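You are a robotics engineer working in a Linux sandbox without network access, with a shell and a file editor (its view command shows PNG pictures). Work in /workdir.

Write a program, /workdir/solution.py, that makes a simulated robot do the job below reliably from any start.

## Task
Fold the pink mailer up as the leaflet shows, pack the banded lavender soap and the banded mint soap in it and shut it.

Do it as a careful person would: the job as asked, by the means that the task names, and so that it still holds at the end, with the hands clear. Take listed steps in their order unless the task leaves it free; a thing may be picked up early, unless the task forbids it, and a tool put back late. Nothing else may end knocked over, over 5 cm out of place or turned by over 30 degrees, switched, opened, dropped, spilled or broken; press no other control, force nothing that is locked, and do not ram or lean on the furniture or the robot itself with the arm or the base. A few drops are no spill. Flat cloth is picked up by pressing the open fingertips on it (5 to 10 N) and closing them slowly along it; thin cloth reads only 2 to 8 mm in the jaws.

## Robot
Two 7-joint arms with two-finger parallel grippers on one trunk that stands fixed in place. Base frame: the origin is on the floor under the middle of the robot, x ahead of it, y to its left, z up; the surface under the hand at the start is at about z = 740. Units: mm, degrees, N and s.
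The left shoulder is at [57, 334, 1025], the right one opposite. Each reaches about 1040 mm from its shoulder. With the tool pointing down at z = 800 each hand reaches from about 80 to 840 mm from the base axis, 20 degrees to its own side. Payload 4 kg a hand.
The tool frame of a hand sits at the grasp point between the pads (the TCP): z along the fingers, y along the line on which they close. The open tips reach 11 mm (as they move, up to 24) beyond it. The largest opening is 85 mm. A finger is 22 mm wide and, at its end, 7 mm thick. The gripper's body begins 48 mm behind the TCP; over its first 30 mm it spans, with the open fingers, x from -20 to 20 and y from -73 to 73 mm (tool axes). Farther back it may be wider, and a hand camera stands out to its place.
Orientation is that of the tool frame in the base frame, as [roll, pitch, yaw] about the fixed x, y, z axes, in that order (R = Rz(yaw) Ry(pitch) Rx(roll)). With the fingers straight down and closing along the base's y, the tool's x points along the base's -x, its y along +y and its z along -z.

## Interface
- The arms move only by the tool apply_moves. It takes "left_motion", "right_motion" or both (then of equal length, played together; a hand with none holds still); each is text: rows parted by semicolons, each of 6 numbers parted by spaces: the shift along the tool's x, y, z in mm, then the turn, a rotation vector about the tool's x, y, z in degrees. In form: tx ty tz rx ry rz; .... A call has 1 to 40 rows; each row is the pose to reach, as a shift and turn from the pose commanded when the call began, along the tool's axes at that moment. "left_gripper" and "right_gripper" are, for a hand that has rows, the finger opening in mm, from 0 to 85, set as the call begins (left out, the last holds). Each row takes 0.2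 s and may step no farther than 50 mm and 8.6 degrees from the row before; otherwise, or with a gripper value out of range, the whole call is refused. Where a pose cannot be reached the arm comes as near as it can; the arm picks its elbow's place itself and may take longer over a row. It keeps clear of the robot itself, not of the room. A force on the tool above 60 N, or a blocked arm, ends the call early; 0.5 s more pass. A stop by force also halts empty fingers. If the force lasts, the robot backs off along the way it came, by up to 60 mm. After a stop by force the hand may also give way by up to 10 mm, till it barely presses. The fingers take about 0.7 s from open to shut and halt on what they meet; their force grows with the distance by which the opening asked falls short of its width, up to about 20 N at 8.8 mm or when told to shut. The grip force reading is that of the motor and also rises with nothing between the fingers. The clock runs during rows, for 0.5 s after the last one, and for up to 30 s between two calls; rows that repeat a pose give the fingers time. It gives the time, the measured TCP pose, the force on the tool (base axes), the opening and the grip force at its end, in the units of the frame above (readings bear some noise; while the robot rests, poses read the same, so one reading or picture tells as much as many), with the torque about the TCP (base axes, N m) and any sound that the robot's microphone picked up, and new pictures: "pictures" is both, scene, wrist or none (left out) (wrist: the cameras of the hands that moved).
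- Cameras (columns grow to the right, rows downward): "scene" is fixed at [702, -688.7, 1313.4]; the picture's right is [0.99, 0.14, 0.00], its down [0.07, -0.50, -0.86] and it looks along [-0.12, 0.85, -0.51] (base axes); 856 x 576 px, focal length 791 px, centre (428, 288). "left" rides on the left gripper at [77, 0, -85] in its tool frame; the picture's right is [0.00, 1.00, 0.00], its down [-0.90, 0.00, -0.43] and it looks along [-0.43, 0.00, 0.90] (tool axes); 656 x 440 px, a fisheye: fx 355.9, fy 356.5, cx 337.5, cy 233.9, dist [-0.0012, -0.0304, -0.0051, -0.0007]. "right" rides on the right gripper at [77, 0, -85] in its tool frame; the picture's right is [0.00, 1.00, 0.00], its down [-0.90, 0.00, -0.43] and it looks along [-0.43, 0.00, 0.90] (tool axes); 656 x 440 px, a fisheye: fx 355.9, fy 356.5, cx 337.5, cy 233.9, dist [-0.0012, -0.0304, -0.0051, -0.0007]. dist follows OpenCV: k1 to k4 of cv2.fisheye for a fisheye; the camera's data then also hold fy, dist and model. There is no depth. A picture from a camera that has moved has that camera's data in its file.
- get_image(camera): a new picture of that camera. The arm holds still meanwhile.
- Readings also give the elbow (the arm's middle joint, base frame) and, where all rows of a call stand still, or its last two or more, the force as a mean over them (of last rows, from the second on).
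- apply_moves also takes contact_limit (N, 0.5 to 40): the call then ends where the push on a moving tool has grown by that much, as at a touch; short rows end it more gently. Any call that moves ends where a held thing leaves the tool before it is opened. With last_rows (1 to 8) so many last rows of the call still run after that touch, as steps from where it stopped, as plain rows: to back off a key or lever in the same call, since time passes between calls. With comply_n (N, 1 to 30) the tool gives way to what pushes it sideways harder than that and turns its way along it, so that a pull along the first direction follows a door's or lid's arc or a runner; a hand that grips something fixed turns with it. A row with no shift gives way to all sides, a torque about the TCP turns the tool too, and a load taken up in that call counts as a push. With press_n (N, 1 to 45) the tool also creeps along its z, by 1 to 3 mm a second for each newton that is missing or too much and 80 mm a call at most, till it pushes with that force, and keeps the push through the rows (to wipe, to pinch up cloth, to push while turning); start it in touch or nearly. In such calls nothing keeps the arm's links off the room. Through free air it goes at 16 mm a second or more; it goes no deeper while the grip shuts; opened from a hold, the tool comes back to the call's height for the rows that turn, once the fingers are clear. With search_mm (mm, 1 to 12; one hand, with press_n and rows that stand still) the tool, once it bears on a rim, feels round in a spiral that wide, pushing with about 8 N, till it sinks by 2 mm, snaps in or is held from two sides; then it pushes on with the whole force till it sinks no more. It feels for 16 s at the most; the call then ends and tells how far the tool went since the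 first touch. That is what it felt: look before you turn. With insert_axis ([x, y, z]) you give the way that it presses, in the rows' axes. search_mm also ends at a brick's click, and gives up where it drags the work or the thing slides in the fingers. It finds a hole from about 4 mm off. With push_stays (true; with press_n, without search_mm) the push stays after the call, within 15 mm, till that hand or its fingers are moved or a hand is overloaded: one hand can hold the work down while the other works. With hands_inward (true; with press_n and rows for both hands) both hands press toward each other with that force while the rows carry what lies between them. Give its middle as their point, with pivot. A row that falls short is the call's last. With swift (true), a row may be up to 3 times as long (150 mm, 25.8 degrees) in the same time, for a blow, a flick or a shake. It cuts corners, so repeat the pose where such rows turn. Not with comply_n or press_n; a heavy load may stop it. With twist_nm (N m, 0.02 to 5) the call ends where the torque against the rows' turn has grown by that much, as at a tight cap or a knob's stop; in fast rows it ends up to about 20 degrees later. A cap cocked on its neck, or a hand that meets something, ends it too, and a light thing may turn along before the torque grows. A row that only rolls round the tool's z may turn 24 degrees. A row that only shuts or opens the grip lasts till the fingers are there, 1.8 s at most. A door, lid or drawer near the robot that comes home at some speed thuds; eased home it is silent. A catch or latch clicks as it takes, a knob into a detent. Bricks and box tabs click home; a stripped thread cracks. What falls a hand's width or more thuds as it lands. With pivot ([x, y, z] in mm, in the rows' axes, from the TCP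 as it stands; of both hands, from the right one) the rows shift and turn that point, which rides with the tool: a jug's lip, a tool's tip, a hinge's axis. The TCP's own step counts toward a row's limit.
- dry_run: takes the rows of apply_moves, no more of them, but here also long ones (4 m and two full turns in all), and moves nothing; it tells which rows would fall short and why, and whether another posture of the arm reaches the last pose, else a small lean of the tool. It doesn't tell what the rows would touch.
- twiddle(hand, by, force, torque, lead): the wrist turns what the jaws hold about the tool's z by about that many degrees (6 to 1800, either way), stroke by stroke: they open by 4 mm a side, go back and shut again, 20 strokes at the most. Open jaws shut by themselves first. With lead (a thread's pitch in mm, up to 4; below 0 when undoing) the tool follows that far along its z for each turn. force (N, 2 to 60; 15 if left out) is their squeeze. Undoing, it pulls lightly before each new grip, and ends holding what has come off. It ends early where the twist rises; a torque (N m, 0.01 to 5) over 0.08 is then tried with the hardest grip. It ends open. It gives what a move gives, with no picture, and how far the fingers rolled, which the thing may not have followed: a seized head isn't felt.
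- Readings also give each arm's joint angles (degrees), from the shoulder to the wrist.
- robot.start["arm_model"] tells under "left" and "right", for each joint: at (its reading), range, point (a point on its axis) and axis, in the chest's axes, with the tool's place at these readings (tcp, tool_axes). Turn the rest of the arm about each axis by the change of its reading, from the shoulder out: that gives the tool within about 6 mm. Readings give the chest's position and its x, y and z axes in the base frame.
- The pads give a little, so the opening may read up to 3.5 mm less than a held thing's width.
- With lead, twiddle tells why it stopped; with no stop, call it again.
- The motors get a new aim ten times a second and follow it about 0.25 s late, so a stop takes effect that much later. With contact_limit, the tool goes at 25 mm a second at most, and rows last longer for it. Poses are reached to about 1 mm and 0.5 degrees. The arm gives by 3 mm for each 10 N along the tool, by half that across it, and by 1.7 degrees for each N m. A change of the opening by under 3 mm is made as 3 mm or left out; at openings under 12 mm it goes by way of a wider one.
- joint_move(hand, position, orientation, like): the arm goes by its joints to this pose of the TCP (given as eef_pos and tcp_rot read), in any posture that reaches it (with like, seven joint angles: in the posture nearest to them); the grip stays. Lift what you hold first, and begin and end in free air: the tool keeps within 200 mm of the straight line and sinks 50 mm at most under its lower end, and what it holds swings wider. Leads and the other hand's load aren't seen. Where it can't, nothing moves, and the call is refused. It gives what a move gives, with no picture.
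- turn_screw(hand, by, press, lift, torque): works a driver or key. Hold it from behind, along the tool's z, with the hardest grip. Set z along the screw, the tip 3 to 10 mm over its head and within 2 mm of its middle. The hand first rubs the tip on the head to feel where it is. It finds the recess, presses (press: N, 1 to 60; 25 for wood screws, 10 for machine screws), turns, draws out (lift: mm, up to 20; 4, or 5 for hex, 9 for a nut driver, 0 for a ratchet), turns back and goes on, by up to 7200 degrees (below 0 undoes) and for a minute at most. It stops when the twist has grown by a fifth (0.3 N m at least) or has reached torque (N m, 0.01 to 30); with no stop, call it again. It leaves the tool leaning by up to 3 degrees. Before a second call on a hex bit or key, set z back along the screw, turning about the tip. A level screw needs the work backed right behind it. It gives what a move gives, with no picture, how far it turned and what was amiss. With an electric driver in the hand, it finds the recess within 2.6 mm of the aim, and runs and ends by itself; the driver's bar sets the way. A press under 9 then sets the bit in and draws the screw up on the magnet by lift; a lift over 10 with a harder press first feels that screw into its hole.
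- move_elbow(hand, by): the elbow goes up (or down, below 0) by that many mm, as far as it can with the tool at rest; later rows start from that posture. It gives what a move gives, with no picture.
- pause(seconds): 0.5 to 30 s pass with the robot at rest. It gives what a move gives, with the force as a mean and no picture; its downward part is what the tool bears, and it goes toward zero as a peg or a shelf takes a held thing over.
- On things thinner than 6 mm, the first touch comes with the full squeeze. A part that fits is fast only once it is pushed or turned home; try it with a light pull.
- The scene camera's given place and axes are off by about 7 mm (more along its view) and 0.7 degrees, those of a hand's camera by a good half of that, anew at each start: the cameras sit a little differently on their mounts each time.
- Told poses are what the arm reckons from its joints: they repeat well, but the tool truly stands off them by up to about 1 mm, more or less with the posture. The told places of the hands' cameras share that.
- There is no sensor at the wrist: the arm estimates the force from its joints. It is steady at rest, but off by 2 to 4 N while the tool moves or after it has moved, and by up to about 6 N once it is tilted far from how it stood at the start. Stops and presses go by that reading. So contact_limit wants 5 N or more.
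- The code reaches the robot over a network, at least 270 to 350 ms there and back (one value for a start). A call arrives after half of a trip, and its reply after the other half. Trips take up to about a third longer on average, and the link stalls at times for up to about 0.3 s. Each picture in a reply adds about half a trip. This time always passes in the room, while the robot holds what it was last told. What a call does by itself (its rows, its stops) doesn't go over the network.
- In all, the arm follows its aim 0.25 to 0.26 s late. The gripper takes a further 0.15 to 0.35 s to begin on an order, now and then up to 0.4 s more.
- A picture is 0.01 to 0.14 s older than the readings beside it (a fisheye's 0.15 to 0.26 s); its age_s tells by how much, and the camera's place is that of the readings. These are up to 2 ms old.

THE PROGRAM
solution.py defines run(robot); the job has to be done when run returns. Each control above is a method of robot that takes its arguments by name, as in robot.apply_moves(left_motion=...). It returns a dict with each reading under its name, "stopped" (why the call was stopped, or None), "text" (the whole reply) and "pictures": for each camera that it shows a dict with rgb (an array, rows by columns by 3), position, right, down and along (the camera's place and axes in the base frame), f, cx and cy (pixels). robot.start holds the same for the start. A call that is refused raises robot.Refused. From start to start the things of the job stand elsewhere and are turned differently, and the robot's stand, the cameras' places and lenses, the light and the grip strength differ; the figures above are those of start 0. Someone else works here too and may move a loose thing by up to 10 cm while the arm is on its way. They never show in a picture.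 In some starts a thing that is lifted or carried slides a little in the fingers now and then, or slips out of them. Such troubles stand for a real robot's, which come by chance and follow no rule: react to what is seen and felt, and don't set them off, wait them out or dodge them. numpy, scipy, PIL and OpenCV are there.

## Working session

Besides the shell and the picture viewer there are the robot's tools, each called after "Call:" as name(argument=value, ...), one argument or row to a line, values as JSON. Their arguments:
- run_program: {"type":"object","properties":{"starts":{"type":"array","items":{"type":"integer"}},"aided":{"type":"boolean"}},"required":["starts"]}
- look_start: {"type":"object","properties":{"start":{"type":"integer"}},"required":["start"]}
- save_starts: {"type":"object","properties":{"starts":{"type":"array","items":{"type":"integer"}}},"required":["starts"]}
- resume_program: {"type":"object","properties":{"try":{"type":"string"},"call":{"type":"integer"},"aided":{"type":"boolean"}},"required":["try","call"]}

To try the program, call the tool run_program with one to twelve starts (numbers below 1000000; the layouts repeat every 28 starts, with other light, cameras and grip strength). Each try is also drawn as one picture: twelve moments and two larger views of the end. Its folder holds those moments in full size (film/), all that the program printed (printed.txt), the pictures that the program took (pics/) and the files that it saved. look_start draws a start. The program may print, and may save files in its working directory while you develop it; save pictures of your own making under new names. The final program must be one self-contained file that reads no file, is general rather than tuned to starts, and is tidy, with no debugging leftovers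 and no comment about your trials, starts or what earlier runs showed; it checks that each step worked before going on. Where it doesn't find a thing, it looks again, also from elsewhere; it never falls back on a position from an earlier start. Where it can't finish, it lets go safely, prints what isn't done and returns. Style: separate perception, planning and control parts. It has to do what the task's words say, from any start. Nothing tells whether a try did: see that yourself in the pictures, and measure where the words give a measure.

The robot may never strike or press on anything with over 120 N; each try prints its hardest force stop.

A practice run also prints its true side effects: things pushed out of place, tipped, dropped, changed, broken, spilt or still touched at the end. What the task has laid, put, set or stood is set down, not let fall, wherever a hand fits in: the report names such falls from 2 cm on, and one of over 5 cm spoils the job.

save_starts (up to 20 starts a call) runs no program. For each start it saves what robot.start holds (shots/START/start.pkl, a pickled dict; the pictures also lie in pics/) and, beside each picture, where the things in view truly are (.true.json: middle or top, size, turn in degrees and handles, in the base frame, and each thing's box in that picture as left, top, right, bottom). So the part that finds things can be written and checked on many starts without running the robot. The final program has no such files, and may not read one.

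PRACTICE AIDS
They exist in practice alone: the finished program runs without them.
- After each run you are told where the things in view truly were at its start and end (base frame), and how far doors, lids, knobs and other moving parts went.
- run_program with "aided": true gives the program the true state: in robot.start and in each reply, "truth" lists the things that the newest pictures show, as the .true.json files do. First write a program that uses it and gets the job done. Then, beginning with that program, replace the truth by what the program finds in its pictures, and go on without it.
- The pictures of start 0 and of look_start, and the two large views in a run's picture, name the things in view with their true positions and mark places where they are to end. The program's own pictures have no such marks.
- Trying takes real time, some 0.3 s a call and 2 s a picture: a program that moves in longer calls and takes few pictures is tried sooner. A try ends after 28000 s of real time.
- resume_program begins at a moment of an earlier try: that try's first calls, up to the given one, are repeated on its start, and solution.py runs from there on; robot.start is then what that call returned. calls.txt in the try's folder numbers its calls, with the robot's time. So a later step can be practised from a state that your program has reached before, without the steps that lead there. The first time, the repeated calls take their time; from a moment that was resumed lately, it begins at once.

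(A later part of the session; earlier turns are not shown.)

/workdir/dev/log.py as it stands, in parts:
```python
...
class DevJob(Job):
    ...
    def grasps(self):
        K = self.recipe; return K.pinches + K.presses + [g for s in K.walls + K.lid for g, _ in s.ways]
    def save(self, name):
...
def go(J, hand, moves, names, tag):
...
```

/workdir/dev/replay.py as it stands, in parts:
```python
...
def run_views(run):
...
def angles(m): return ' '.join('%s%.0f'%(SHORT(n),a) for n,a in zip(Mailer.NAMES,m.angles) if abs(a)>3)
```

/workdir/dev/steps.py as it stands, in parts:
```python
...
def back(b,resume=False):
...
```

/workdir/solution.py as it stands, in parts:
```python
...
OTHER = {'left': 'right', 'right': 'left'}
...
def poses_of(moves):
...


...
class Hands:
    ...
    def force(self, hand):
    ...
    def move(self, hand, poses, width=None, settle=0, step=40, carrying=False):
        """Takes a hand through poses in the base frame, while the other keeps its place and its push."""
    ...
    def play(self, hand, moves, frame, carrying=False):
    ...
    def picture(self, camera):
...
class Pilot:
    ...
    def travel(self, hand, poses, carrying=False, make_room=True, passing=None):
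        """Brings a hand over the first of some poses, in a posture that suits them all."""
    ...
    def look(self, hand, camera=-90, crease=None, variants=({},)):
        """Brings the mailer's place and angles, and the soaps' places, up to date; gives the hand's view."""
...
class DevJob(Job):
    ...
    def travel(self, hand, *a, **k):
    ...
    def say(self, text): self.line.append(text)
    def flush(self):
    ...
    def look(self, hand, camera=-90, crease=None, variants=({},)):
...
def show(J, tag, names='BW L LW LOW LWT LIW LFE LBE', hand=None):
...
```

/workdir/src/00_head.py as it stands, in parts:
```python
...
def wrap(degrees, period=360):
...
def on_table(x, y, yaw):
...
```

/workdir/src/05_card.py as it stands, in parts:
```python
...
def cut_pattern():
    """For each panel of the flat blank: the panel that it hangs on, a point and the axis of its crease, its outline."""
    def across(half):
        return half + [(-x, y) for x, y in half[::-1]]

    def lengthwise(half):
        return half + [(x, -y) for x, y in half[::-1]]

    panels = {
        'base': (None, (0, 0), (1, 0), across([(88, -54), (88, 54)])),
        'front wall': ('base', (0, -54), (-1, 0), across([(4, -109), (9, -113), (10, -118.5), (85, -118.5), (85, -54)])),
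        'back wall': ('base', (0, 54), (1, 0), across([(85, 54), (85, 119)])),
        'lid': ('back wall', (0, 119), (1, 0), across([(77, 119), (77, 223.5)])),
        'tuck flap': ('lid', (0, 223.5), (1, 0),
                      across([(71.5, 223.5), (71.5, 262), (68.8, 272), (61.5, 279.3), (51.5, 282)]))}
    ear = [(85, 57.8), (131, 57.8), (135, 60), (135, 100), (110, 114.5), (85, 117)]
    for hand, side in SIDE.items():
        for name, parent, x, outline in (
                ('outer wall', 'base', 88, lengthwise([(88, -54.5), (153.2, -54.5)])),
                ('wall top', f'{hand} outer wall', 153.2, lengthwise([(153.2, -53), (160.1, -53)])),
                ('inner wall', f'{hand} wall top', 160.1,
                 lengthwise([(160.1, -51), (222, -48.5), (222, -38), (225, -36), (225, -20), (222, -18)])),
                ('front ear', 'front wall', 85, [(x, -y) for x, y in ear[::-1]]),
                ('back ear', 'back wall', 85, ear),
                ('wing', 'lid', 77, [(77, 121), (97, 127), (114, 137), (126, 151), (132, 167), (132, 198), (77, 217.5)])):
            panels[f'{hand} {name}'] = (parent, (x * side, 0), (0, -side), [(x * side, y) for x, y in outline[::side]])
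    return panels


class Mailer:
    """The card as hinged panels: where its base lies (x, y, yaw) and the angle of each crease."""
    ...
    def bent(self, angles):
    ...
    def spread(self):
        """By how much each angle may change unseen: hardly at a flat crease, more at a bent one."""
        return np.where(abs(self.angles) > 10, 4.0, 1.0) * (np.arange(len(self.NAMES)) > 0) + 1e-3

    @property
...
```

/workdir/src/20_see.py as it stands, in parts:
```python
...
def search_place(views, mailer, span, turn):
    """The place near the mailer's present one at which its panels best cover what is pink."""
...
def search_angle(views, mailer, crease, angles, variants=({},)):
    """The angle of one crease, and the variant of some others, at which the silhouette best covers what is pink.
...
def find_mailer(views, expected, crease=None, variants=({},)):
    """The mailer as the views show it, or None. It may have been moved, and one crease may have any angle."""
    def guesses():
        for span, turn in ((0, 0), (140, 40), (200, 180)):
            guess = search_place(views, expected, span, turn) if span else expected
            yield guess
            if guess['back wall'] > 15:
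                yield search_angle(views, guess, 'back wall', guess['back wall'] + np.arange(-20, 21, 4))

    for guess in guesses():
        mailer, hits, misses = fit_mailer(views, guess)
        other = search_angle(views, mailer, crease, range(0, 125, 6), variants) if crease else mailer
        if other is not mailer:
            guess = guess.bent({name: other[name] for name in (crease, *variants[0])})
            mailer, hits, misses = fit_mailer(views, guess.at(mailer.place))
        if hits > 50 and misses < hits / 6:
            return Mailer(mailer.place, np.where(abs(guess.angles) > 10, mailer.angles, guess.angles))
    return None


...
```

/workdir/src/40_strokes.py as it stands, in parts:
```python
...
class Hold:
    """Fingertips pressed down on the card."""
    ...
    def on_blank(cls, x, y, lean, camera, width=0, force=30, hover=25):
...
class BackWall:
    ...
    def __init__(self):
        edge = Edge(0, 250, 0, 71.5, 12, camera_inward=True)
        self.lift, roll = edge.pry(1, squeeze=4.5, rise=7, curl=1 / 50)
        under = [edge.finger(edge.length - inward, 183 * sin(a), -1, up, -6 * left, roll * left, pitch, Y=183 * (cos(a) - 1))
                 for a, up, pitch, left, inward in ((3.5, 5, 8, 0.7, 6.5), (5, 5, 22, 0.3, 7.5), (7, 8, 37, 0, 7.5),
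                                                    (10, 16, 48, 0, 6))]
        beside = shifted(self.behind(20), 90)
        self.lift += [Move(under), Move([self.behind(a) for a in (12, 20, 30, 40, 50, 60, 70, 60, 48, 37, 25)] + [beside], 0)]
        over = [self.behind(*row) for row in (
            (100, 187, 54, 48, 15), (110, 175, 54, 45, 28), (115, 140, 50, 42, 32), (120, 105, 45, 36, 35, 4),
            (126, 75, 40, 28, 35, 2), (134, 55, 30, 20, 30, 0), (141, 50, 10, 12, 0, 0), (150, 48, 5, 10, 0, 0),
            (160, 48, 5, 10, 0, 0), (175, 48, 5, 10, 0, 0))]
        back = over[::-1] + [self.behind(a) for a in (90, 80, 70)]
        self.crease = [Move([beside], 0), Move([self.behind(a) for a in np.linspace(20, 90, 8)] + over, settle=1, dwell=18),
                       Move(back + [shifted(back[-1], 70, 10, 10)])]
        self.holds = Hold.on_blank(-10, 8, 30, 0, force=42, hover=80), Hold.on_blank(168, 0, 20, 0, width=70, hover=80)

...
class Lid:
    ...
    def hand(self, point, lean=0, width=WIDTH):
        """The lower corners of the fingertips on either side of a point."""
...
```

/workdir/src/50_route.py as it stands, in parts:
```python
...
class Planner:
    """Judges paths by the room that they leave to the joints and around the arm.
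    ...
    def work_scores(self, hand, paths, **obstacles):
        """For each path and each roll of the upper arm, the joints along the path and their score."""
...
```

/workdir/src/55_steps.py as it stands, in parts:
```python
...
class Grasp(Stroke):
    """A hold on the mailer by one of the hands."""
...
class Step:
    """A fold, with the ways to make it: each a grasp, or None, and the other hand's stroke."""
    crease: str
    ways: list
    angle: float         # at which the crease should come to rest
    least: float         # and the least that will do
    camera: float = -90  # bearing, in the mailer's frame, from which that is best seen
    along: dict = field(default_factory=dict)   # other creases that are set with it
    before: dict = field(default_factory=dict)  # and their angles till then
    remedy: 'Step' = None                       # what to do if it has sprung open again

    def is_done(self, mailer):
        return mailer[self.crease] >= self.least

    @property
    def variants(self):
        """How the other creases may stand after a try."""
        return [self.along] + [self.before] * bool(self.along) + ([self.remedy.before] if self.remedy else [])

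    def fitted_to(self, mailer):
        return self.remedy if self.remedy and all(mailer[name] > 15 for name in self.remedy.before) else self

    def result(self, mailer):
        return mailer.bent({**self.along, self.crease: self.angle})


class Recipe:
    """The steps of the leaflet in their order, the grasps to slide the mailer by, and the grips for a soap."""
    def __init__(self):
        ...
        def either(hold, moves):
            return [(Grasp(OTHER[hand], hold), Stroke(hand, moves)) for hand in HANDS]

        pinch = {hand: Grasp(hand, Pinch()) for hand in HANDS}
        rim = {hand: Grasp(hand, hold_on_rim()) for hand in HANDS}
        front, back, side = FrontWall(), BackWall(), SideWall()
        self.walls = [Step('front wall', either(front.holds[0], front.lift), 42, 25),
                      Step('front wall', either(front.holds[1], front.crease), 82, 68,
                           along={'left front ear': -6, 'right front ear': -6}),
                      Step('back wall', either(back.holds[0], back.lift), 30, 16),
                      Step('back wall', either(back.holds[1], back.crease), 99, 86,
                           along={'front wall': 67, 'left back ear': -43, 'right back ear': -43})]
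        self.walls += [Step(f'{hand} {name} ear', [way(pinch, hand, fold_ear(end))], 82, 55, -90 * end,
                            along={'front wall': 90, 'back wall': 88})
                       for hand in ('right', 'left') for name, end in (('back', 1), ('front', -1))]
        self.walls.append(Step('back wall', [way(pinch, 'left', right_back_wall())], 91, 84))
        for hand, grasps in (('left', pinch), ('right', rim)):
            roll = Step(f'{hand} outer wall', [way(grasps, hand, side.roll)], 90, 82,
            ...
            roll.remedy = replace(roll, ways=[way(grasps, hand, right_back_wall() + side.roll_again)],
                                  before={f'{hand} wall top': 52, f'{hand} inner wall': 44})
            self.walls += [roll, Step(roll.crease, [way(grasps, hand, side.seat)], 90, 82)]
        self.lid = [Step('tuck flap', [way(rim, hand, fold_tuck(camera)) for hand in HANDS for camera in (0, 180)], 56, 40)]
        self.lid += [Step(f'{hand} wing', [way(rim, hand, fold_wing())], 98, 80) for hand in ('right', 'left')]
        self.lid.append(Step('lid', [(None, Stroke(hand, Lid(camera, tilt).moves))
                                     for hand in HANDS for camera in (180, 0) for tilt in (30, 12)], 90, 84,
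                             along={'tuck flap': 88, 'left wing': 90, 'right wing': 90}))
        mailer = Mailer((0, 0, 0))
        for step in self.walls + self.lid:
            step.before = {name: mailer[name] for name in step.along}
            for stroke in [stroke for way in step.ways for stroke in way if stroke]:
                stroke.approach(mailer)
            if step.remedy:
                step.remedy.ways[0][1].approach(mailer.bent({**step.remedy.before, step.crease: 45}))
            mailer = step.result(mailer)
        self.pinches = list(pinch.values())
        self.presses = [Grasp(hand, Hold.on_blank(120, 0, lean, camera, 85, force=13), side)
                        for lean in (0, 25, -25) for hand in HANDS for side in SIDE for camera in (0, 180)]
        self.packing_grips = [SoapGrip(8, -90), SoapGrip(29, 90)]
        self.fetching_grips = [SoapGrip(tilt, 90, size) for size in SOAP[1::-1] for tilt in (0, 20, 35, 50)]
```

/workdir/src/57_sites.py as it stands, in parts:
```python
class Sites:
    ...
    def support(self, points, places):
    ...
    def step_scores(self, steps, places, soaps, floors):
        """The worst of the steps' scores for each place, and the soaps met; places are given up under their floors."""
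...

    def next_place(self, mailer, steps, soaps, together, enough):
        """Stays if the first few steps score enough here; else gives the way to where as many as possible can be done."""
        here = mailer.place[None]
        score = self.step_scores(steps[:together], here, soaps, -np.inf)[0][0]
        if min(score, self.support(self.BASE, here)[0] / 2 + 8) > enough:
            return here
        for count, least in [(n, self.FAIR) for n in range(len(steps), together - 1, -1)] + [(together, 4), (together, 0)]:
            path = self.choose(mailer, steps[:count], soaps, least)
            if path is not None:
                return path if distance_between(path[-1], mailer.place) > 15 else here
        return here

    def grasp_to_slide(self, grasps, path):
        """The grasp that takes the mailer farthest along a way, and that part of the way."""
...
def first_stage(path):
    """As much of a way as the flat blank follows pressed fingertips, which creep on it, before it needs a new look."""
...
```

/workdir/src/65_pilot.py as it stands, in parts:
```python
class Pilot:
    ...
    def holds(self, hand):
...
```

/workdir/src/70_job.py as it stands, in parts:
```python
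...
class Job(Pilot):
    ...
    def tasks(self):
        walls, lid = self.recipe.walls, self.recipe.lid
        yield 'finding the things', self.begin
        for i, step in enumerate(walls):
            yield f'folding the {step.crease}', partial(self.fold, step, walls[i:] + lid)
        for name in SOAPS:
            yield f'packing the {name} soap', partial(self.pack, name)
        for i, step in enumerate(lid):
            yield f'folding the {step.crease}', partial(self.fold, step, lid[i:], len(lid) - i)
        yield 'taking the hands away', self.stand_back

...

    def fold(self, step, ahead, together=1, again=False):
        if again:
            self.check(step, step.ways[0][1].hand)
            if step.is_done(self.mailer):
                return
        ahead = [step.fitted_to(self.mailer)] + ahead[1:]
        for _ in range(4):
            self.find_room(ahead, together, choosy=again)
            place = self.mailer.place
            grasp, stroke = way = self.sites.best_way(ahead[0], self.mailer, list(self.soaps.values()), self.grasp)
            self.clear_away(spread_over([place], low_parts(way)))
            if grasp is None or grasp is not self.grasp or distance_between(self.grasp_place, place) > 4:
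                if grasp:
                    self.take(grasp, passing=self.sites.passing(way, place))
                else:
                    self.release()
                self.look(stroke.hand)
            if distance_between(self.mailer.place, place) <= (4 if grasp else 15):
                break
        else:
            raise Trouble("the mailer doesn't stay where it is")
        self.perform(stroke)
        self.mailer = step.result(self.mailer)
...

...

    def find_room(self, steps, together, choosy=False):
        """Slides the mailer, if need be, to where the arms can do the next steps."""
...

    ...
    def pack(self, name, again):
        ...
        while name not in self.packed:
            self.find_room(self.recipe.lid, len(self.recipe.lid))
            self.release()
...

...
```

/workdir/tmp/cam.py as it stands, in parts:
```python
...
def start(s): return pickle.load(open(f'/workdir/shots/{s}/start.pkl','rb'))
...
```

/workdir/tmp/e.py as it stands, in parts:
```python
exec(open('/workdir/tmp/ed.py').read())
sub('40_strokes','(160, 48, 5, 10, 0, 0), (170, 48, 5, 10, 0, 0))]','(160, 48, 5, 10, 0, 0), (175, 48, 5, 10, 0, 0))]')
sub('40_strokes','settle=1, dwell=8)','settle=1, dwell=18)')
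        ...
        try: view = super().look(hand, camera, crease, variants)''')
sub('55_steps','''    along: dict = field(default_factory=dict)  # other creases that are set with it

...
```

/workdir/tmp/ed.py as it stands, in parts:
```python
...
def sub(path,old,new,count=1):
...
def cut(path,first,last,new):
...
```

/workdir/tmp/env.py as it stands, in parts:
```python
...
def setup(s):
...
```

View /workdir/runs/072_start323/film.png

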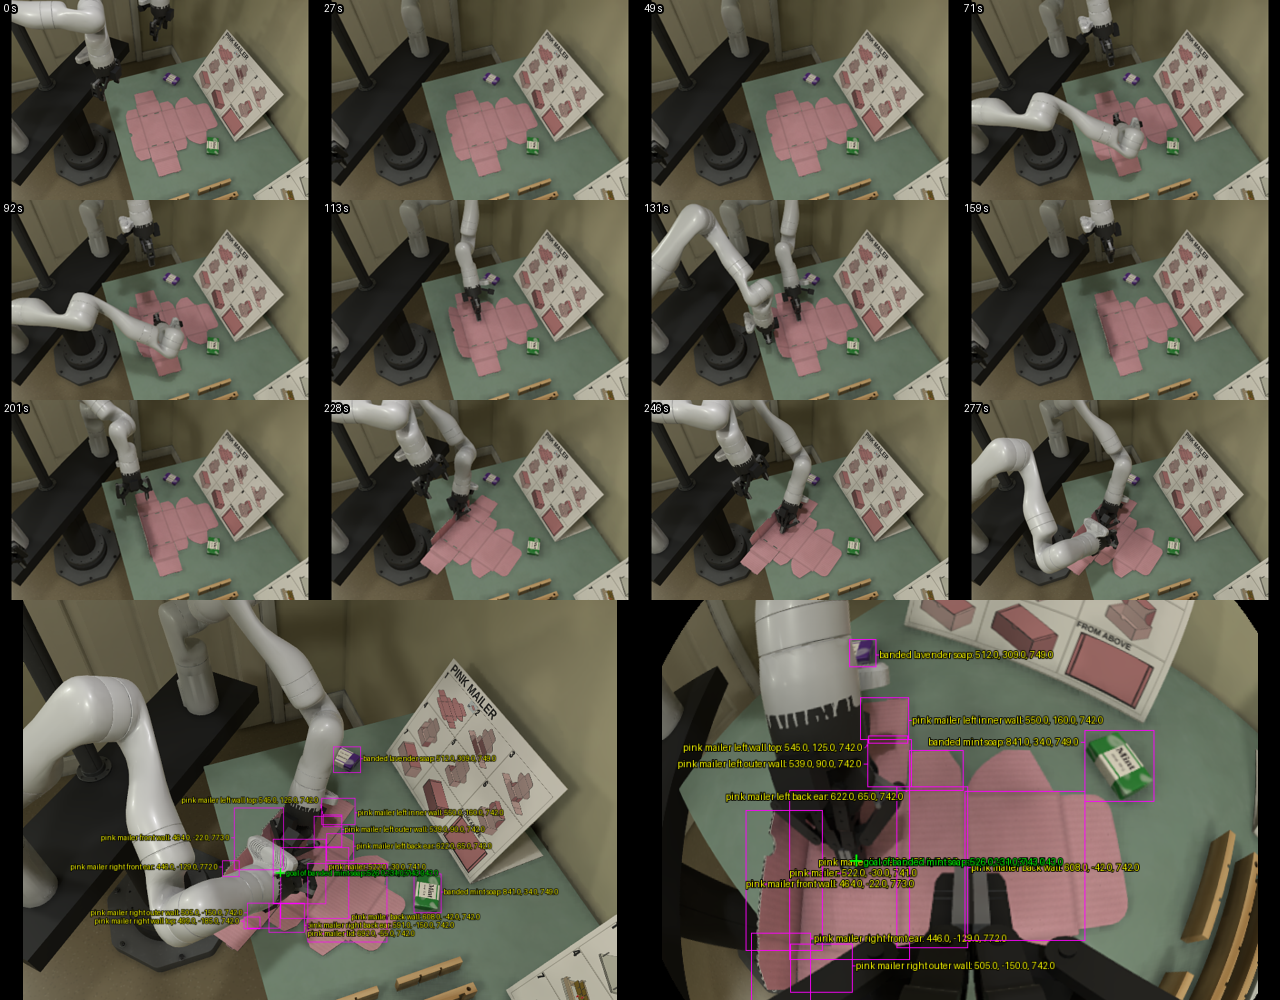

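```bash
cd /workdir && cat tmp/env.py; cat dev/dry.py | head -80; cat dev/replay.py; cat tmp/ed.py
```

```text
import os; os.environ['OMP_NUM_THREADS']=os.environ['OPENBLAS_NUM_THREADS']='1'
exec(open('/workdir/tmp/t2.py').read().split("if __name__")[0])
def setup(s):
    if glob.glob('/workdir/runs/*_start%d/survey.pkl'%s): S,T,C,V,m,tp,_=surveyed(s)
    else:
        S=start(s); T=truth(s); C={c:Camera(c) for c in S['pictures']}; V=[View(p,C[c]) for c,p in S['pictures'].items()]
        t=T['pink mailer']; m=Mailer([*t['centre'][:2],t['yaw']]); m,_,_=fit_mailer(V,m,list(C.values()))
    soaps=[np.array([*T['banded %s soap'%n]['centre'][:2],T['banded %s soap'%n]['yaw']-90]) for n in SOAPS]
    return S,T,Room(V,m),m,soaps
"""Whole job, kinematics only. usage: dry.py [-v] start..."""
import os,re; os.environ['OMP_NUM_THREADS']=os.environ['OPENBLAS_NUM_THREADS']='1'
exec(open('/workdir/tmp/env.py').read())
exec(compile(open('/workdir/dev/log.py').read(),'log.py','exec'))
OFFLINE=True
class Stub:
    class Refused(Exception): pass
    def __init__(s,S):
        s.A={h:Arm(S,h) for h in HANDS}; s.q={h:np.array(S[h+'_joint angles']) for h in HANDS}; s.cmd={h:s.A[h].forward(s.q[h][None])[0][0] for h in HANDS}
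        s.t=0; s.w={h:85 for h in HANDS}; s.start={**S,**s.reply()}; s.job=None; s.seen={}
    def reply(s,text=''):
        o={'time_s':s.t,'stopped':None,'text':text}
        for h in HANDS: o.update({h+'_eef_pos':s.cmd[h][:3,3],h+'_tcp_rot':roll_pitch_yaw(s.cmd[h][:3,:3]),h+'_joint angles':s.q[h].copy(),h+'_grip_width':s.w[h],h+'_force':[0,0,0]})
        return o
    def check(s,h,C):
        A=s.A[h]; B=A.balls(C); O=s.A[OTHER[h]].balls(s.q[OTHER[h]]); J=s.job
        lim=np.minimum(C-A.low,A.high-C).min(0); j=lim.argmin()
        for k,v,th in (('j%d'%(j+1),lim[j],6),('mg',A.margin(C).min(),3),('arms',arm_clearance(B,O,not J.holds(OTHER[h])).min(),5),('room',J.planner.room.clearance(B,RADII).min(),0),('trunk',trunk_clearance(B).min(),5)):
            if v<th: J.say('!%d%s:%s=%.0f'%(J.n,h[0],k,v)); J.bad.append(v)
    def apply_moves(s,contact_limit=None,**kw):
        text=''
        for h in HANDS:
            if kw.get(h+'_motion'):
                v=np.array([r.split() for r in kw[h+'_motion'].split(';')],float); rows=np.array([s.cmd[h]@pose(r[:3],from_rotvec(r[3:])) for r in v])
                (C,),(sh,)=s.A[h].follow(s.q[h][None],rows[None]); s.q[h]=C[-1]; s.cmd[h]=rows[-1]; s.check(h,C)
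                if sh>3: s.job.say('!short%.0f'%sh); s.job.bad.append(-sh)
        s.t+=len(rows)*.2+.85; return s.reply(text)
    def joint_move(s,hand,position,orientation,like):
        like=np.array(like); s.t+=abs(like-s.q[hand]).max()/20+1.3; s.check(hand,np.linspace(s.q[hand],like,20)); s.q[hand]=like; s.cmd[hand]=pose(position,rot('xyz',orientation)); return s.reply()
    def pause(s,seconds): s.t+=seconds+.3; return s.reply()
play0=Hands.play
Hands.play=lambda s,h,moves,F,carrying=False: play0(s,h,[replace(m,holds=None,push=0) for m in moves],F,carrying)
def dry(st,seed=0):
    S,T,R,m,soaps=setup(st); t=T['pink mailer']; robot=Stub(start(st)); rng=np.random.default_rng(seed+st); g=globals()
    class J(DevJob):
        bad=[]; kick=np.zeros(3); slides=0
        def survey(s): s.mailer=Mailer((*t['centre'][:2],t['yaw'])); s.planner.room=R; s.soaps=dict(zip(SOAPS,soaps)); s.laid={}
        def view(s,c): robot.t+=.5; s.n+=1
        def perform(s,stroke,*a,**k):
            super().perform(stroke,*a,**k)
            if not isinstance(stroke,Grasp) and s.mailer['right back ear']<10: s.kick=rng.normal(0,1,3)*(2,2,3)
        def slide(s,grasp,path):
            s.slides+=1; p0=s.mailer.place; super().slide(grasp,path)
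            if grasp in s.recipe.presses:
                g=grasp.grip[None,:3,3]; a,b=placed([p0,path[-1]],g)[:,0,:2]; yaw=p0[2]+0.5*(path[-1][2]-p0[2])
                s.kick=np.r_[placed([[*(a+0.68*(b-a)),yaw]],-g)[0,0,:2],yaw]-s.mailer.place; s.kick[2]=wrap(s.kick[2])
        def put_down(s,pick,laid,o):
            super().put_down(pick,laid,o)
            if np.linalg.norm(laid[:2,3]-s.mailer.place[:2])<70: s.laid[pick.name]=np.array([40*SIDE[pick.half],0])
        def say(s,text):
            if '-v' in sys.argv or text[0] in '!' or text.startswith(('rt','slide','pick')): super().say(text)
        def flush(s):
            if '-v' in sys.argv: super().flush()
    job=robot.job=J(robot)
    def fm(views,expected,*a,**k):
        m=expected.at(expected.place+job.kick); job.kick=np.zeros(3); return m
    g['find_mailer']=fm; g['locate_soap']=lambda v,name,room,near=None: near if near is not None else dict(zip(SOAPS,soaps))[name]
    g['soap_in_box']=lambda v,name,m: job.laid.get(name)
    t0=time.time()
    import io,contextlib; out=io.StringIO()
    with contextlib.redirect_stdout(sys.stdout if '-v' in sys.argv else out):
        try: job.run()
        except Exception: print(traceback.format_exc()[-900:])
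    text=out.getvalue().replace('The mailer is folded, packed and shut.\n','ok').replace('\n',' / ')
    print('== %d %s sim %.0f cpu %.0f jm %s: %s %s'%(st,m.place.round(),robot.t,time.time()-t0,job.spent.get('joint_move'),re.sub(r' sc14| w85| s50|(?<=pick)( )','',' '.join(job.line)).replace('pickl l t8 ','').replace('pickm r t8 ','').replace('slide','').replace('. ',' ').replace('.]',']').replace('[ ','[').replace('  ',' '),text),flush=True)
if __name__=='__main__':
    for st in [a for a in sys.argv[1:] if a[0]!='-']: dry(int(st))
"""helpers to replay perception on a run's pictures"""
exec(open('/workdir/tmp/env.py').read())
SHORT = lambda n: ''.join(w[0] for w in n.split()).upper()
def run_views(run):
    d=glob.glob('/workdir/runs/%s*'%run)[0]
    pics,cams=pickle.load(open(d+'/log.pkl','rb')); files=sorted(glob.glob(d+'/pics/*.png')); files=files[len(files)-len(pics):]
    C={k:Camera(k) for k in cams}
    for k in C: C[k].__dict__.update(cams[k])
    out={}; T={}
    for (c,p,t),f in zip(pics,files):
        for x in t or []: T[x['name']]=x
        m=T.get('pink mailer'); tm=m and Mailer((*m['centre'][:2],m['yaw']),[T.get('pink mailer '+n.replace('wing','lid wing'),{}).get('now',0) for n in Mailer.NAMES])
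        out[int(os.path.basename(f)[:3])]=(lambda c=c,p=p,f=f: View({**p,'rgb':cv2.imread(f)[...,::-1]},C[c])),tm
    return out
def angles(m): return ' '.join('%s%.0f'%(SHORT(n),a) for n,a in zip(Mailer.NAMES,m.angles) if abs(a)>3)
def _p(path): return '/workdir/'+path if '/' in path else '/workdir/src/%s.py'%path
def sub(path,old,new,count=1):
    path=_p(path); s=open(path).read(); assert old in s,(path,old); open(path,'w').write(s.replace(old,new,count))
def cut(path,first,last,new):
    path=_p(path); s=open(path).read(); a=s.index(first); b=s.index(last,a) if last else len(s); open(path,'w').write(s[:a]+new+s[b:])
```

```bash
cd /workdir && cat > tmp/p1.py <<'EOF'
exec(open('/workdir/tmp/env.py').read())
S,T,R,m,soaps=setup(24); P=Planner(start(24),R); K=Recipe()
print(np.array(start(24)['arm_model']['left']['range']))
for xy in ((600,-108),(500,0),(650,100),(450,-250),(480,250)):
    for g in K.pinches:
        print(xy,g.hand[0],' '.join('%4.0f'%P.work_scores(g.hand,(on_table(*xy,yaw)@g.path)[None])[1].max() for yaw in range(-270,91,15)))
print(' '*13,' '.join('%4d'%y for y in range(-270,91,15)))
EOF
python tmp/p1.py
```

```text
[[-175.  175.]
 [-126.  126.]
 [-175.  175.]
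 [   2.  145.]
 [-175.  175.]
 [-117.  117.]
 [-175.  175.]]
(600, -108) l -521 -558 -565 -546 -503 -439 -351 -247 -149    7   27   39   48   44   38   28   40   38   24  -38 -182 -283 -380 -461 -521
(600, -108) r -153  -80   17   33   43   42   43   43   32   34   35   40   45   40   31   20    8  -15 -145 -214 -243 -255 -248 -220 -153
(500, 0) l -120 -153 -184 -151  -72  -39    5   15   24   34   42   41   35   31   26   27   36   39   41   44   38   27   15  -42 -120
(500, 0) r -110  -37   15   28   38   44   41   39   36   27   26   31   35   41   42   34   24   15    5  -33  -56 -150 -184 -153 -110
(650, 100) l -279 -340 -379 -391 -378 -341 -285 -208  -46    9   23   34   44   43   44   43   35   40   41   44   34   15  -42 -208 -279
(650, 100) r -608 -542 -456 -354 -241 -139   11   28   33   30   40   45   39   28    8 -144 -248 -361 -466 -550 -612 -651 -665 -651 -608
(450, -250) l -571 -574 -552 -506 -438 -347 -242 -144    9   29   40   48   40   28   30   39   35   19  -80 -201 -313 -402 -480 -538 -571
(450, -250) r   35   41   37   30   23   16   10    6    3    4    7   12   19   26   33   32   27   23   21   19   19   21   25   29   35
(480, 250) l   33   26   21   17   15   15   17   20   25   30   36   32   24   17   12    9    8    4   15   21   28   35   41   39   33
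(480, 250) r -617 -579 -518 -436 -338 -228  -88   13   31   38   26   31   43   45   35   20  -23 -188 -302 -407 -496 -562 -605 -624 -617
              -270 -255 -240 -225 -210 -195 -180 -165 -150 -135 -120 -105  -90  -75  -60  -45  -30  -15    0   15   30   45   60   75   90
```

```bash
cd /workdir && cp -r src keep/src_071 && cat > tmp/e1.py <<'EOF'
exec(open('/workdir/tmp/ed.py').read())
sub('40_strokes',"Hold.on_blank(-10, 8, 30, 0, force=42, hover=80), Hold.on_blank(168, 0, 20, 0, width=70, hover=80)","Hold.on_blank(-10, 8, 30, 0, force=34, hover=80), Hold.on_blank(168, 0, 20, 0, width=70, hover=80)")
sub('05_card',"'base': (None, (0, 0), (1, 0),","'base': (None, (0, 54), (-1, 0),")
sub('05_card',"""        return np.where(abs(self.angles) > 10, 4.0, 1.0) * (np.arange(len(self.NAMES)) > 0) + 1e-3
""","""        return np.where(abs(self.angles) > 10, 4.0, np.arange(len(self.NAMES)) > 0) + 1e-3

    @property
    def rocks(self):
        \"\"\"With its back wall half raised, the mailer rocks back onto its lid when it is let go.\"\"\"
        return 10 < self['back wall'] < 60
""")
sub('20_see',"""        for span, turn in ((0, 0), (140, 40), (200, 180)):
            guess = search_place(views, expected, span, turn) if span else expected
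            yield guess
            if guess['back wall'] > 15:
                yield search_angle(views, guess, 'back wall', guess['back wall'] + np.arange(-20, 21, 4))
""","""        raised_by = max(24, expected['back wall'])
        rocked = expected.bent({'base': raised_by, 'back wall': raised_by})
        for span, turn in ((0, 0), (140, 40), (200, 180)):
            for shape in [expected] + [rocked] * (rocked.rocks and expected['front wall'] > 55):
                guess = search_place(views, shape, span, turn) if span else shape
                yield guess
                if guess['back wall'] > 15:
                    yield search_angle(views, guess, 'back wall', guess['back wall'] + np.arange(-20, 21, 4))
""")
sub('20_see',"mailer.angles, guess.angles))\n    return None","mailer.angles, guess.angles)).bent({'base': 0})\n    return None")
sub('55_steps',"""    remedy: 'Step' = None                       # what to do if it has sprung open again
""","""    remedy: 'Step' = None                       # what to do if it has sprung open again
    together: int = 1                           # so many steps, from this one on, are done at one place
""")
sub('55_steps',"either(back.holds[0], back.lift), 30, 16),","either(back.holds[0], back.lift), 25, 16, together=2),")
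sub('55_steps',"""        mailer = Mailer((0, 0, 0))
        for step in self.walls + self.lid:""","""        for i, step in enumerate(self.lid):
            step.together = len(self.lid) - i
        mailer = Mailer((0, 0, 0))
        for step in self.walls + self.lid:""")
sub('55_steps',"""        self.packing_grips =""","""        self.far_presses = [Grasp(hand, Hold.on_blank(168, 0, lean, camera, 70, force=13, hover=80))
                            for lean in (20, 0) for hand in HANDS for camera in (0, 180)]
        self.packing_grips =""")
sub('70_job',"partial(self.fold, step, walls[i:] + lid)","partial(self.fold, walls[i:] + lid)")
sub('70_job',"partial(self.fold, step, lid[i:], len(lid) - i)","partial(self.fold, lid[i:])")
sub('70_job',"""    def fold(self, step, ahead, together=1, again=False):
        if again:""","""    def fold(self, ahead, again):
        \"\"\"Does the first of the steps that lie ahead.\"\"\"
        step = ahead[0]
        if again:""")
sub('70_job',"self.find_room(ahead, together, choosy=again)","self.find_room(ahead, choosy=again)")
sub('70_job',"self.find_room(self.recipe.lid, len(self.recipe.lid))","self.find_room(self.recipe.lid)")
cut('70_job',"    def find_room(self","            swept =","""    def find_room(self, steps, choosy=False):
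        \"\"\"Slides the mailer, if need be, to where the arms can do the next steps.\"\"\"
        rocks = self.mailer.rocks
        can_pinch = self.mailer['front wall'] > 55 and not rocks
        at_first = 2 if rocks else 13 if choosy else 11 if can_pinch else 8
        for enough in [at_first] + [min(at_first, 7)] * (4 if can_pinch else 14):
            path = self.sites.next_place(self.mailer, steps, list(self.soaps.values()), enough)
            if len(path) == 1:
                return
            if can_pinch:
                grasp, path = self.sites.grasp_to_slide(self.recipe.pinches, path)
            else:
                presses = self.recipe.far_presses if rocks else self.recipe.presses
                grasp, path = self.sites.grasp_to_slide(presses, first_stage(path))
""")
sub('57_sites',"""    def next_place(self, mailer, steps, soaps, together, enough):
        \"\"\"Stays if the first few steps score enough here; else gives the way to where as many as possible can be done.\"\"\"
        here = mailer.place[None]
        score = self.step_scores(steps[:together], here, soaps, -np.inf)[0][0]
        if min(score, self.support(self.BASE, here)[0] / 2 + 8) > enough:
""","""    def next_place(self, mailer, steps, soaps, enough):
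        \"\"\"Stays if the first few steps score enough here; else gives the way to where as many as possible can be done.\"\"\"
        here, together = mailer.place[None], steps[0].together
        score = self.step_scores(steps[:together], here, soaps, -np.inf)[0][0]
        faces_robot = abs(wrap(mailer.place[2] + 90)) < 75
        if faces_robot and min(score, self.support(self.BASE, here)[0] / 2 + 8) > enough:
""")
sub('dev/log.py',"return K.pinches + K.presses + [g for s in K.walls + K.lid for g, _ in s.ways]","return K.pinches + K.presses + [g for s in K.walls + K.lid for g, _ in s.ways] + K.far_presses")
EOF
python tmp/e1.py && cat > tmp/p2.py <<'EOF'
exec(open('/workdir/dev/replay.py').read())
import time
V=run_views('071_start323')
ks=sorted(V); print(ks[-16:])
exp=Mailer((522,-27,-97)).bent({'front wall':80,'back wall':25,'left front ear':-6,'right front ear':-6})
for a,b in zip(ks[-18::2],ks[-17::2]):
    t0=time.time(); views=[V[a][0](),V[b][0]()]
    for e in (exp,exp.bent({'back wall':0})):
        m=find_mailer(views,e,'back wall',[{}]); print(a,b,m and (m.place.round(1),angles(m)),'%.1fs'%(time.time()-t0))
EOF
python tmp/p2.py
```

```text
[160, 161, 163, 164, 167, 168, 170, 171, 173, 174, 177, 178, 180, 181, 183, 184]Traceback (most recent call last):
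  File "/workdir/tmp/p2.py", line 9, in <module>
    m=find_mailer(views,e,'back wall',[{}]); print(a,b,m and (m.place.round(1),angles(m)),'%.1fs'%(time.time()-t0))
  File "/workdir/src/20_see.py", line 187, in find_mailer
    for guess in guesses():
                 ~~~~~~~^^
  File "/workdir/src/20_see.py", line 181, in guesses
    for shape in [expected] + [rocked] * (rocked.rocks and expected['front wall'] > 55):
                              ~~~~~~~~~^~~~~~~~~~~~~~~~~~~~~~~~~~~~~~~~~~~~~~~~~~~~~~~~
TypeError: can't multiply sequence by non-int of type 'numpy.bool'
```

```bash
cd /workdir && python - <<'EOF'
exec(open('/workdir/tmp/ed.py').read())
sub('20_see',"""        for span, turn in ((0, 0), (140, 40), (200, 180)):
            for shape in [expected] + [rocked] * (rocked.rocks and expected['front wall'] > 55):
""","""        shapes = (expected, rocked) if rocked.rocks and expected['front wall'] > 55 else (expected,)
        for span, turn in ((0, 0), (140, 40), (200, 180)):
            for shape in shapes:
""")
EOF
python tmp/p2.py
```

```text
[160, 161, 163, 164, 167, 168, 170, 171, 173, 174, 177, 178, 180, 181, 183, 184]
157 158 (array([ 578.6,  -55.1, -105.3]), 'FW64 BW23 LFE-6 RFE-6') 2.5s
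157 158 (array([ 578.6,  -55.1, -105.3]), 'FW64 BW23 LFE-6 RFE-6') 3.9s
160 161 (array([ 578.5,  -54.6, -105.3]), 'FW64 BW22 LFE-6 RFE-6') 2.5s
160 161 (array([ 578.5,  -54.6, -105.3]), 'FW64 BW22 LFE-6 RFE-6') 3.8s
163 164 (array([ 578.4,  -55.5, -105.3]), 'FW64 BW23 LFE-6 RFE-6') 2.1s
163 164 (array([ 578.4,  -55.5, -105.3]), 'FW64 BW23 LFE-6 RFE-6') 3.4s
167 168 (array([ 578.7,  -55.1, -105.3]), 'FW63 BW23 LFE-6 RFE-6') 2.1s
167 168 (array([ 578.7,  -55.1, -105.3]), 'FW63 BW23 LFE-6 RFE-6') 3.4s
170 171 (array([ 578.5,  -54.7, -105.3]), 'FW64 BW22 LFE-6 RFE-6') 2.6s
170 171 (array([ 578.5,  -54.7, -105.3]), 'FW64 BW22 LFE-6 RFE-6') 3.8s
173 174 (array([ 578.4,  -55.4, -105.3]), 'FW64 BW23 LFE-6 RFE-6') 2.2s
173 174 (array([ 578.4,  -55.4, -105.3]), 'FW64 BW23 LFE-6 RFE-6') 3.6s
177 178 (array([ 578.6,  -55. , -105.3]), 'FW64 BW23 LFE-6 RFE-6') 2.2s
177 178 (array([ 578.6,  -55. , -105.3]), 'FW64 BW23 LFE-6 RFE-6') 3.5s
180 181 (array([ 578.5,  -54.8, -105.3]), 'FW64 BW22 LFE-6 RFE-6') 2.1s
180 181 (array([ 578.5,  -54.8, -105.3]), 'FW64 BW22 LFE-6 RFE-6') 3.4s
183 184 (array([ 578.4,  -55.5, -105.3]), 'FW64 BW23 LFE-6 RFE-6') 2.0s
183 184 (array([ 578.4,  -55.5, -105.3]), 'FW64 BW23 LFE-6 RFE-6') 3.2s
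```

```bash
cd /workdir && cat > tmp/x13.py <<'EOF'
def experiment(J):
    H=J.hands; step=J.recipe.walls[9]; grasp,stroke=step.ways[0]; hand=stroke.hand
    J.look(hand); J.flush(); F=J.mailer.frame
    J.travel(hand,[F@p for p in poses_of(stroke.moves)])
    def rep(tag):
        J.say('F%s Fo%s'%((F[:3,:3].T@H.force(hand)).round(),(F[:3,:3].T@H.force(OTHER[hand])).round())); show(J,tag,'FW BW L LW LOW LWT LIW LFE LBE',hand)
    for i,m in enumerate(stroke.moves):
        if i in (6,7):
            for k,p in enumerate(m.poses):
                H.move(hand,[F@p],m.width); rep('m%d.%d'%(i,k))
        else:
            try: H.play(hand,[m],F)
            except Trouble as t: print(t)
            if i>=4: rep('m%d'%i)
        if i in (5,6,7,9): H.picture(hand); H.picture('scene')
EOF
./mk runs/071_start332/state_298.pkl tmp/x13.py && python -c "import ast;ast.parse(open('solution.py').read())"
```

```text
(no output)
```

Call:
resume_program(
  try="071_start332",
  call=298,
  aided=true,
)

```text
start 332: the program ran to its end; ended at 889 s after 33 calls; force stops 2, the hardest at 60 N; side effects: mailer front is still touched; picture: runs/073_start332/film.png
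truly, at the start (base frame, mm): pink mailer middle [674.0, 11.0, 741.0], turned 103.0 degrees; banded lavender soap middle [565.0, 241.0, 749.0], turned 38.0 degrees; pink mailer inside top [670.0, 10.0, 743.0], turned 103.0 degrees; banded mint soap middle [897.0, 29.0, 749.0], turned 16.0 degrees; pink mailer left lid wing middle [531.0, -126.0, 741.0], turned to 0.0 degrees (shut 90.0, open 0.0); pink mailer left back ear middle [617.0, -114.0, 741.0], turned to 0.0 degrees (shut 90.0, open 0.0); pink mailer right inner wall middle [630.0, 198.0, 741.0], turned to 0.0 degrees (shut 90.0, open 0.0); pink mailer right back ear middle [566.0, 98.0, 741.0], turned to 0.0 degrees (shut 90.0, open 0.0); pink mailer tuck flap middle [428.0, -47.0, 741.0], turned to -0.0 degrees (shut 90.0, open 0.0); pink mailer lid middle [507.0, -28.0, 741.0], turned to -0.0 degrees (shut 90.0, open 0.0); pink mailer right lid wing middle [484.0, 70.0, 741.0], turned to 0.0 degrees (shut 90.0, open 0.0); pink mailer right wall top middle [638.0, 164.0, 741.0], turned to 0.0 degrees (shut 90.0, open 0.0); pink mailer right outer wall middle [646.0, 129.0, 741.0], turned to -0.0 degrees (shut 90.0, open 0.0); pink mailer back wall middle [590.0, -9.0, 741.0], turned to -0.0 degrees (shut 90.0, open 0.0); pink mailer left wall top middle [710.0, -141.0, 741.0], turned to 0.0 degrees (shut 90.0, open 0.0); pink mailer left inner wall middle [719.0, -176.0, 741.0], turned to 0.0 degrees (shut 90.0, open 0.0)
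truly, at the end (base frame, mm): pink mailer middle [479.0, 1.0, 741.0], turned -87.0 degrees; banded lavender soap middle [561.0, 257.0, 749.0], turned 20.0 degrees; pink mailer inside top [483.0, 1.0, 743.0], turned -87.0 degrees; banded mint soap middle [897.0, 29.0, 749.0], turned 16.0 degrees; pink mailer front wall middle [425.0, -2.0, 774.0], turned to 89.9 degrees (shut 90.0, open 0.0); pink mailer right front ear middle [453.0, -88.0, 773.0], turned to 83.8 degrees (shut 90.0, open 0.0); pink mailer left inner wall middle [475.0, 101.0, 813.0], turned to 65.4 degrees (shut 90.0, open 0.0); pink mailer right back ear middle [519.0, -84.0, 776.0], turned to 85.9 degrees (shut 90.0, open 0.0); pink mailer right outer wall middle [485.0, -120.0, 742.0], turned to 0.4 degrees (shut 90.0, open 0.0); pink mailer left wall top middle [473.0, 130.0, 796.0], turned to 37.5 degrees (shut 90.0, open 0.0); pink mailer back wall middle [539.0, 3.0, 774.0], turned to 80.5 degrees (shut 90.0, open 0.0); pink mailer left front ear middle [445.0, 85.0, 773.0], turned to 86.4 degrees (shut 90.0, open 0.0); pink mailer left lid wing middle [546.0, 105.0, 858.0], turned to 6.2 degrees (shut 90.0, open 0.0); pink mailer right wall top middle [487.0, -156.0, 742.0], turned to 0.3 degrees (shut 90.0, open 0.0); pink mailer left outer wall middle [474.0, 109.0, 767.0], turned to 51.1 degrees (shut 90.0, open 0.0); pink mailer left back ear middle [511.0, 89.0, 776.0], turned to 85.9 degrees (shut 90.0, open 0.0)
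truly, parts that move: pink mailer left lid wing turns from 90 (shut) to 0 (open) degrees: 0 at the start, 0 to 7.5 on the way, 6.2 at the end; pink mailer left back ear turns from 90 (shut) to 0 (open) degrees: 0 at the start, -73.9 to 149.1 on the way, 85.9 at the end; pink mailer right inner wall turns from 90 (shut) to 0 (open) degrees: 0 at the start, -0.1 to 0 on the way, -0.1 at the end; pink mailer right back ear turns from 90 (shut) to 0 (open) degrees: 0 at the start, -73.9 to 148.7 on the way, 85.9 at the end; pink mailer tuck flap turns from 90 (shut) to 0 (open) degrees: -0 at the start, -0 to 1.2 on the way, 0.9 at the end; pink mailer lid turns from 90 (shut) to 0 (open) degrees: -0 at the start, -5 to 4.4 on the way, -1.5 at the end; pink mailer right lid wing turns from 90 (shut) to 0 (open) degrees: 0 at the start, 0 to 0.1 on the way, 0.1 at the end; pink mailer right wall top turns from 90 (shut) to 0 (open) degrees: 0 at the start, 0 to 0.5 on the way, 0.3 at the end
L301l e(-1.8 -0.0 -0.2)
m4 FW90 BW77 L1 LW6 LOW84 LWT4 LIW3 LFE89 LBE88 w0.0 give [-0.9  0.5  0.3] STOP[307] stopped in row 10 (left hand): the held thing left the tool; the comma F[3. 1. 1.] Fo[ 1. -0.  4.]
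m5 FW90 BW77 L1 LW6 LOW85 LWT4 LIW3 LFE89 LBE88 w44.5 give [-0.5  0.5  0.2] F[ 3. -0.  2.] Fo[ 1. -1.  4.]
m6.0 FW90 BW77 L1 LW6 LOW90 LWT6 LIW5 LFE90 LBE90 w44.5 give [-1.1 -0.   0.2] F[ 2. -0. -1.] Fo[ 1. -0.  4.]
m6.1 FW90 BW77 L1 LW6 LOW90 LWT13 LIW10 LFE90 LBE90 w44.5 give [-1.2  0.4  0.6] F[-0. -0.  2.] Fo[ 1. -0.  4.]
m6.2 FW90 BW77 L-2 LW6 LOW90 LWT25 LIW13 LFE90 LBE90 w44.5 give [-0.7  0.4  0.9] F[0. 2. 3.] Fo[ 1. -1.  4.]
m6.3 FW90 BW77 L-2 LW6 LOW90 LWT40 LIW14 LFE90 LBE91 w44.8 give [-0.3  0.3  0.9] F[1. 2. 4.] Fo[ 1. -0.  4.]
m6.4 FW90 BW78 L-2 LW6 LOW90 LWT56 LIW14 LFE90 LBE93 w44.8 give [0.2 0.5 0.5] F[3. 1. 3.] Fo[ 1. -0.  4.]
m6.5 FW90 BW78 L-2 LW6 LOW90 LWT66 LIW20 LFE90 LBE94 w45.2 give [-0.3  0.3  1.4] F[1. 1. 4.] Fo[ 1. -0.  4.]
m7.0 FW90 BW78 L-2 LW6 LOW89 LWT72 LIW48 LFE90 LBE94 w44.8 give [ 0.2 -0.1  0.9] F[3. 2. 3.] Fo[ 1. -0.  4.]
m7.1 FW90 BW78 L-2 LW6 LOW89 LWT69 LIW65 LFE89 LBE92 w44.8 give [-0.3 -0.2  1.4] F[ 3. -1.  3.] Fo[ 1. -0.  4.]
m7.2 FW90 BW79 L-2 LW6 LOW88 LWT67 LIW77 LFE89 LBE89 w44.8 give [0.2 0.4 0.5] F[2. 0. 2.] Fo[1. 0. 3.]
m7.3 FW90 BW79 L-2 LW6 LOW89 LWT67 LIW80 LFE89 LBE92 w45.2 give [-0.4  0.4  1.1] F[ 3. -0.  3.] Fo[ 1. -0.  4.]
m8 FW90 BW79 L-2 LW6 LOW89 LWT63 LIW104 LFE89 LBE89 w21.6 give [-0.4  0.5  0.7] F[ 3. -0.  2.] Fo[-1.  0.  4.]
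m9 FW90 BW80 L-2 LW6 LOW90 LWT62 LIW118 LFE90 LBE90 w9.2 give [0.3 0.3 0.1] F[ 3. -1.  0.] Fo[-2.  0.  4.]
m10 FW90 BW80 L-2 LW6 LOW90 LWT57 LIW114 LFE90 LBE90 w24.5 give [-0.1  0.1  0.3] F[ 4. -0. -1.] Fo[-1. -0.  4.]
m11 FW90 BW80 L-2 LW6 LOW51 LWT38 LIW65 LFE86 LBE86 w24.5 give [-0.5 -0.6  0.5] F[3. 1. 0.] Fo[-0. -0.  5.]
FW90 BW80 L-2 TF1 LOW51 LWT38 LIW65 LFE86 LBE86 LW6 ROW0 RWT0 RIW-0 RFE84 RBE86 RW0
calls 331 sim 889 real 201 {'apply_moves': [22, 39], 'joint_move': [1, 7]}
```

```bash
cd /workdir && cat > tmp/x13.py <<'EOF'
def experiment(J):
    H=J.hands; step=J.recipe.walls[9]; grasp,stroke=step.ways[0]; hand=stroke.hand
    J.look(hand); F=J.mailer.frame
    def rep(tag):
        J.say('F%s'%((F[:3,:3].T@H.force(hand)).round())); show(J,tag,'BW L LW LOW LWT LIW LFE LBE',hand)
    rep('look')
    J.travel(hand,[F@p for p in poses_of(stroke.moves)]); rep('travel')
    for i,m in enumerate(stroke.moves[:5]):
        if i in (4,):
            for k,p in enumerate(m.poses):
                H.move(hand,[F@p],m.width); H.picture('scene'); rep('m%d.%d'%(i,k))
                if k>4: H.picture(hand)
        else:
            H.play(hand,[m],F); rep('m%d'%i)
EOF
./mk runs/071_start332/state_298.pkl tmp/x13.py && cat tmp/c2.py
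```

```text
exec(open('/workdir/tmp/env.py').read())
K=Recipe(); m=Mailer((0,0,0)); pts=[];pan=[]
for i,(*_,o) in enumerate(Mailer.PATTERN.values()):
    o=np.array(o,np.float32)
    for x in np.arange(o[:,0].min(),o[:,0].max()+.1,3):
        for y in np.arange(o[:,1].min(),o[:,1].max()+.1,3):
            if cv2.pointPolygonTest(o,(float(x),float(y)),False)>=0: pts.append((x,y)); pan.append(i)
pts=np.array(pts); pan=np.array(pan); BN='p p kn kn body wrist CAM plug plug back wrist2'.split()
def chk(tag,moves,ms,skip=()):
    res={}
    for mm in ms:
        P=mm.locate(pan,pts)
        for k,mv in enumerate(moves):
            for p in (subdivide(moves[k-1].poses[-1],mv.poses,8,5) if k else mv.poses):
                B=apply(p,HAND_BALLS[4:,:3]); d=np.linalg.norm(P[None]-B[:,None],axis=-1)-HAND_BALLS[4:,3:]
                for b in range(len(B)):
                    j=d[b].argmin(); key=(BN[b+4],Mailer.NAMES[pan[j]])
                    if d[b,j]<3 and d[b,j]<res.get(key,(9,))[0]: res[key]=(round(d[b,j]),k)
    if res: print(tag,res)
for i,s in enumerate(K.walls+K.lid):
    m2=s.result(m)
    for g,st in s.ways[-2:] if len(s.ways)<8 else s.ways[-4:]:
        if st.hand=='left' and len(s.ways)>1: continue
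        chk('%d %s S%s'%(i,s.crease,st.hand),st.moves,[m,m2])
        if g: chk('%d %s G%s'%(i,s.crease,g.hand),g.moves+g.release,[m,m2])
    m=m2
    if i==12:
        for gr in K.packing_grips:
            p=gr.in_box('left',np.eye(4)); chk('soap%d'%gr.tilt,[Move([raised(p,85)]),Move([p]),Move([backed(p,100)])],[m])
```

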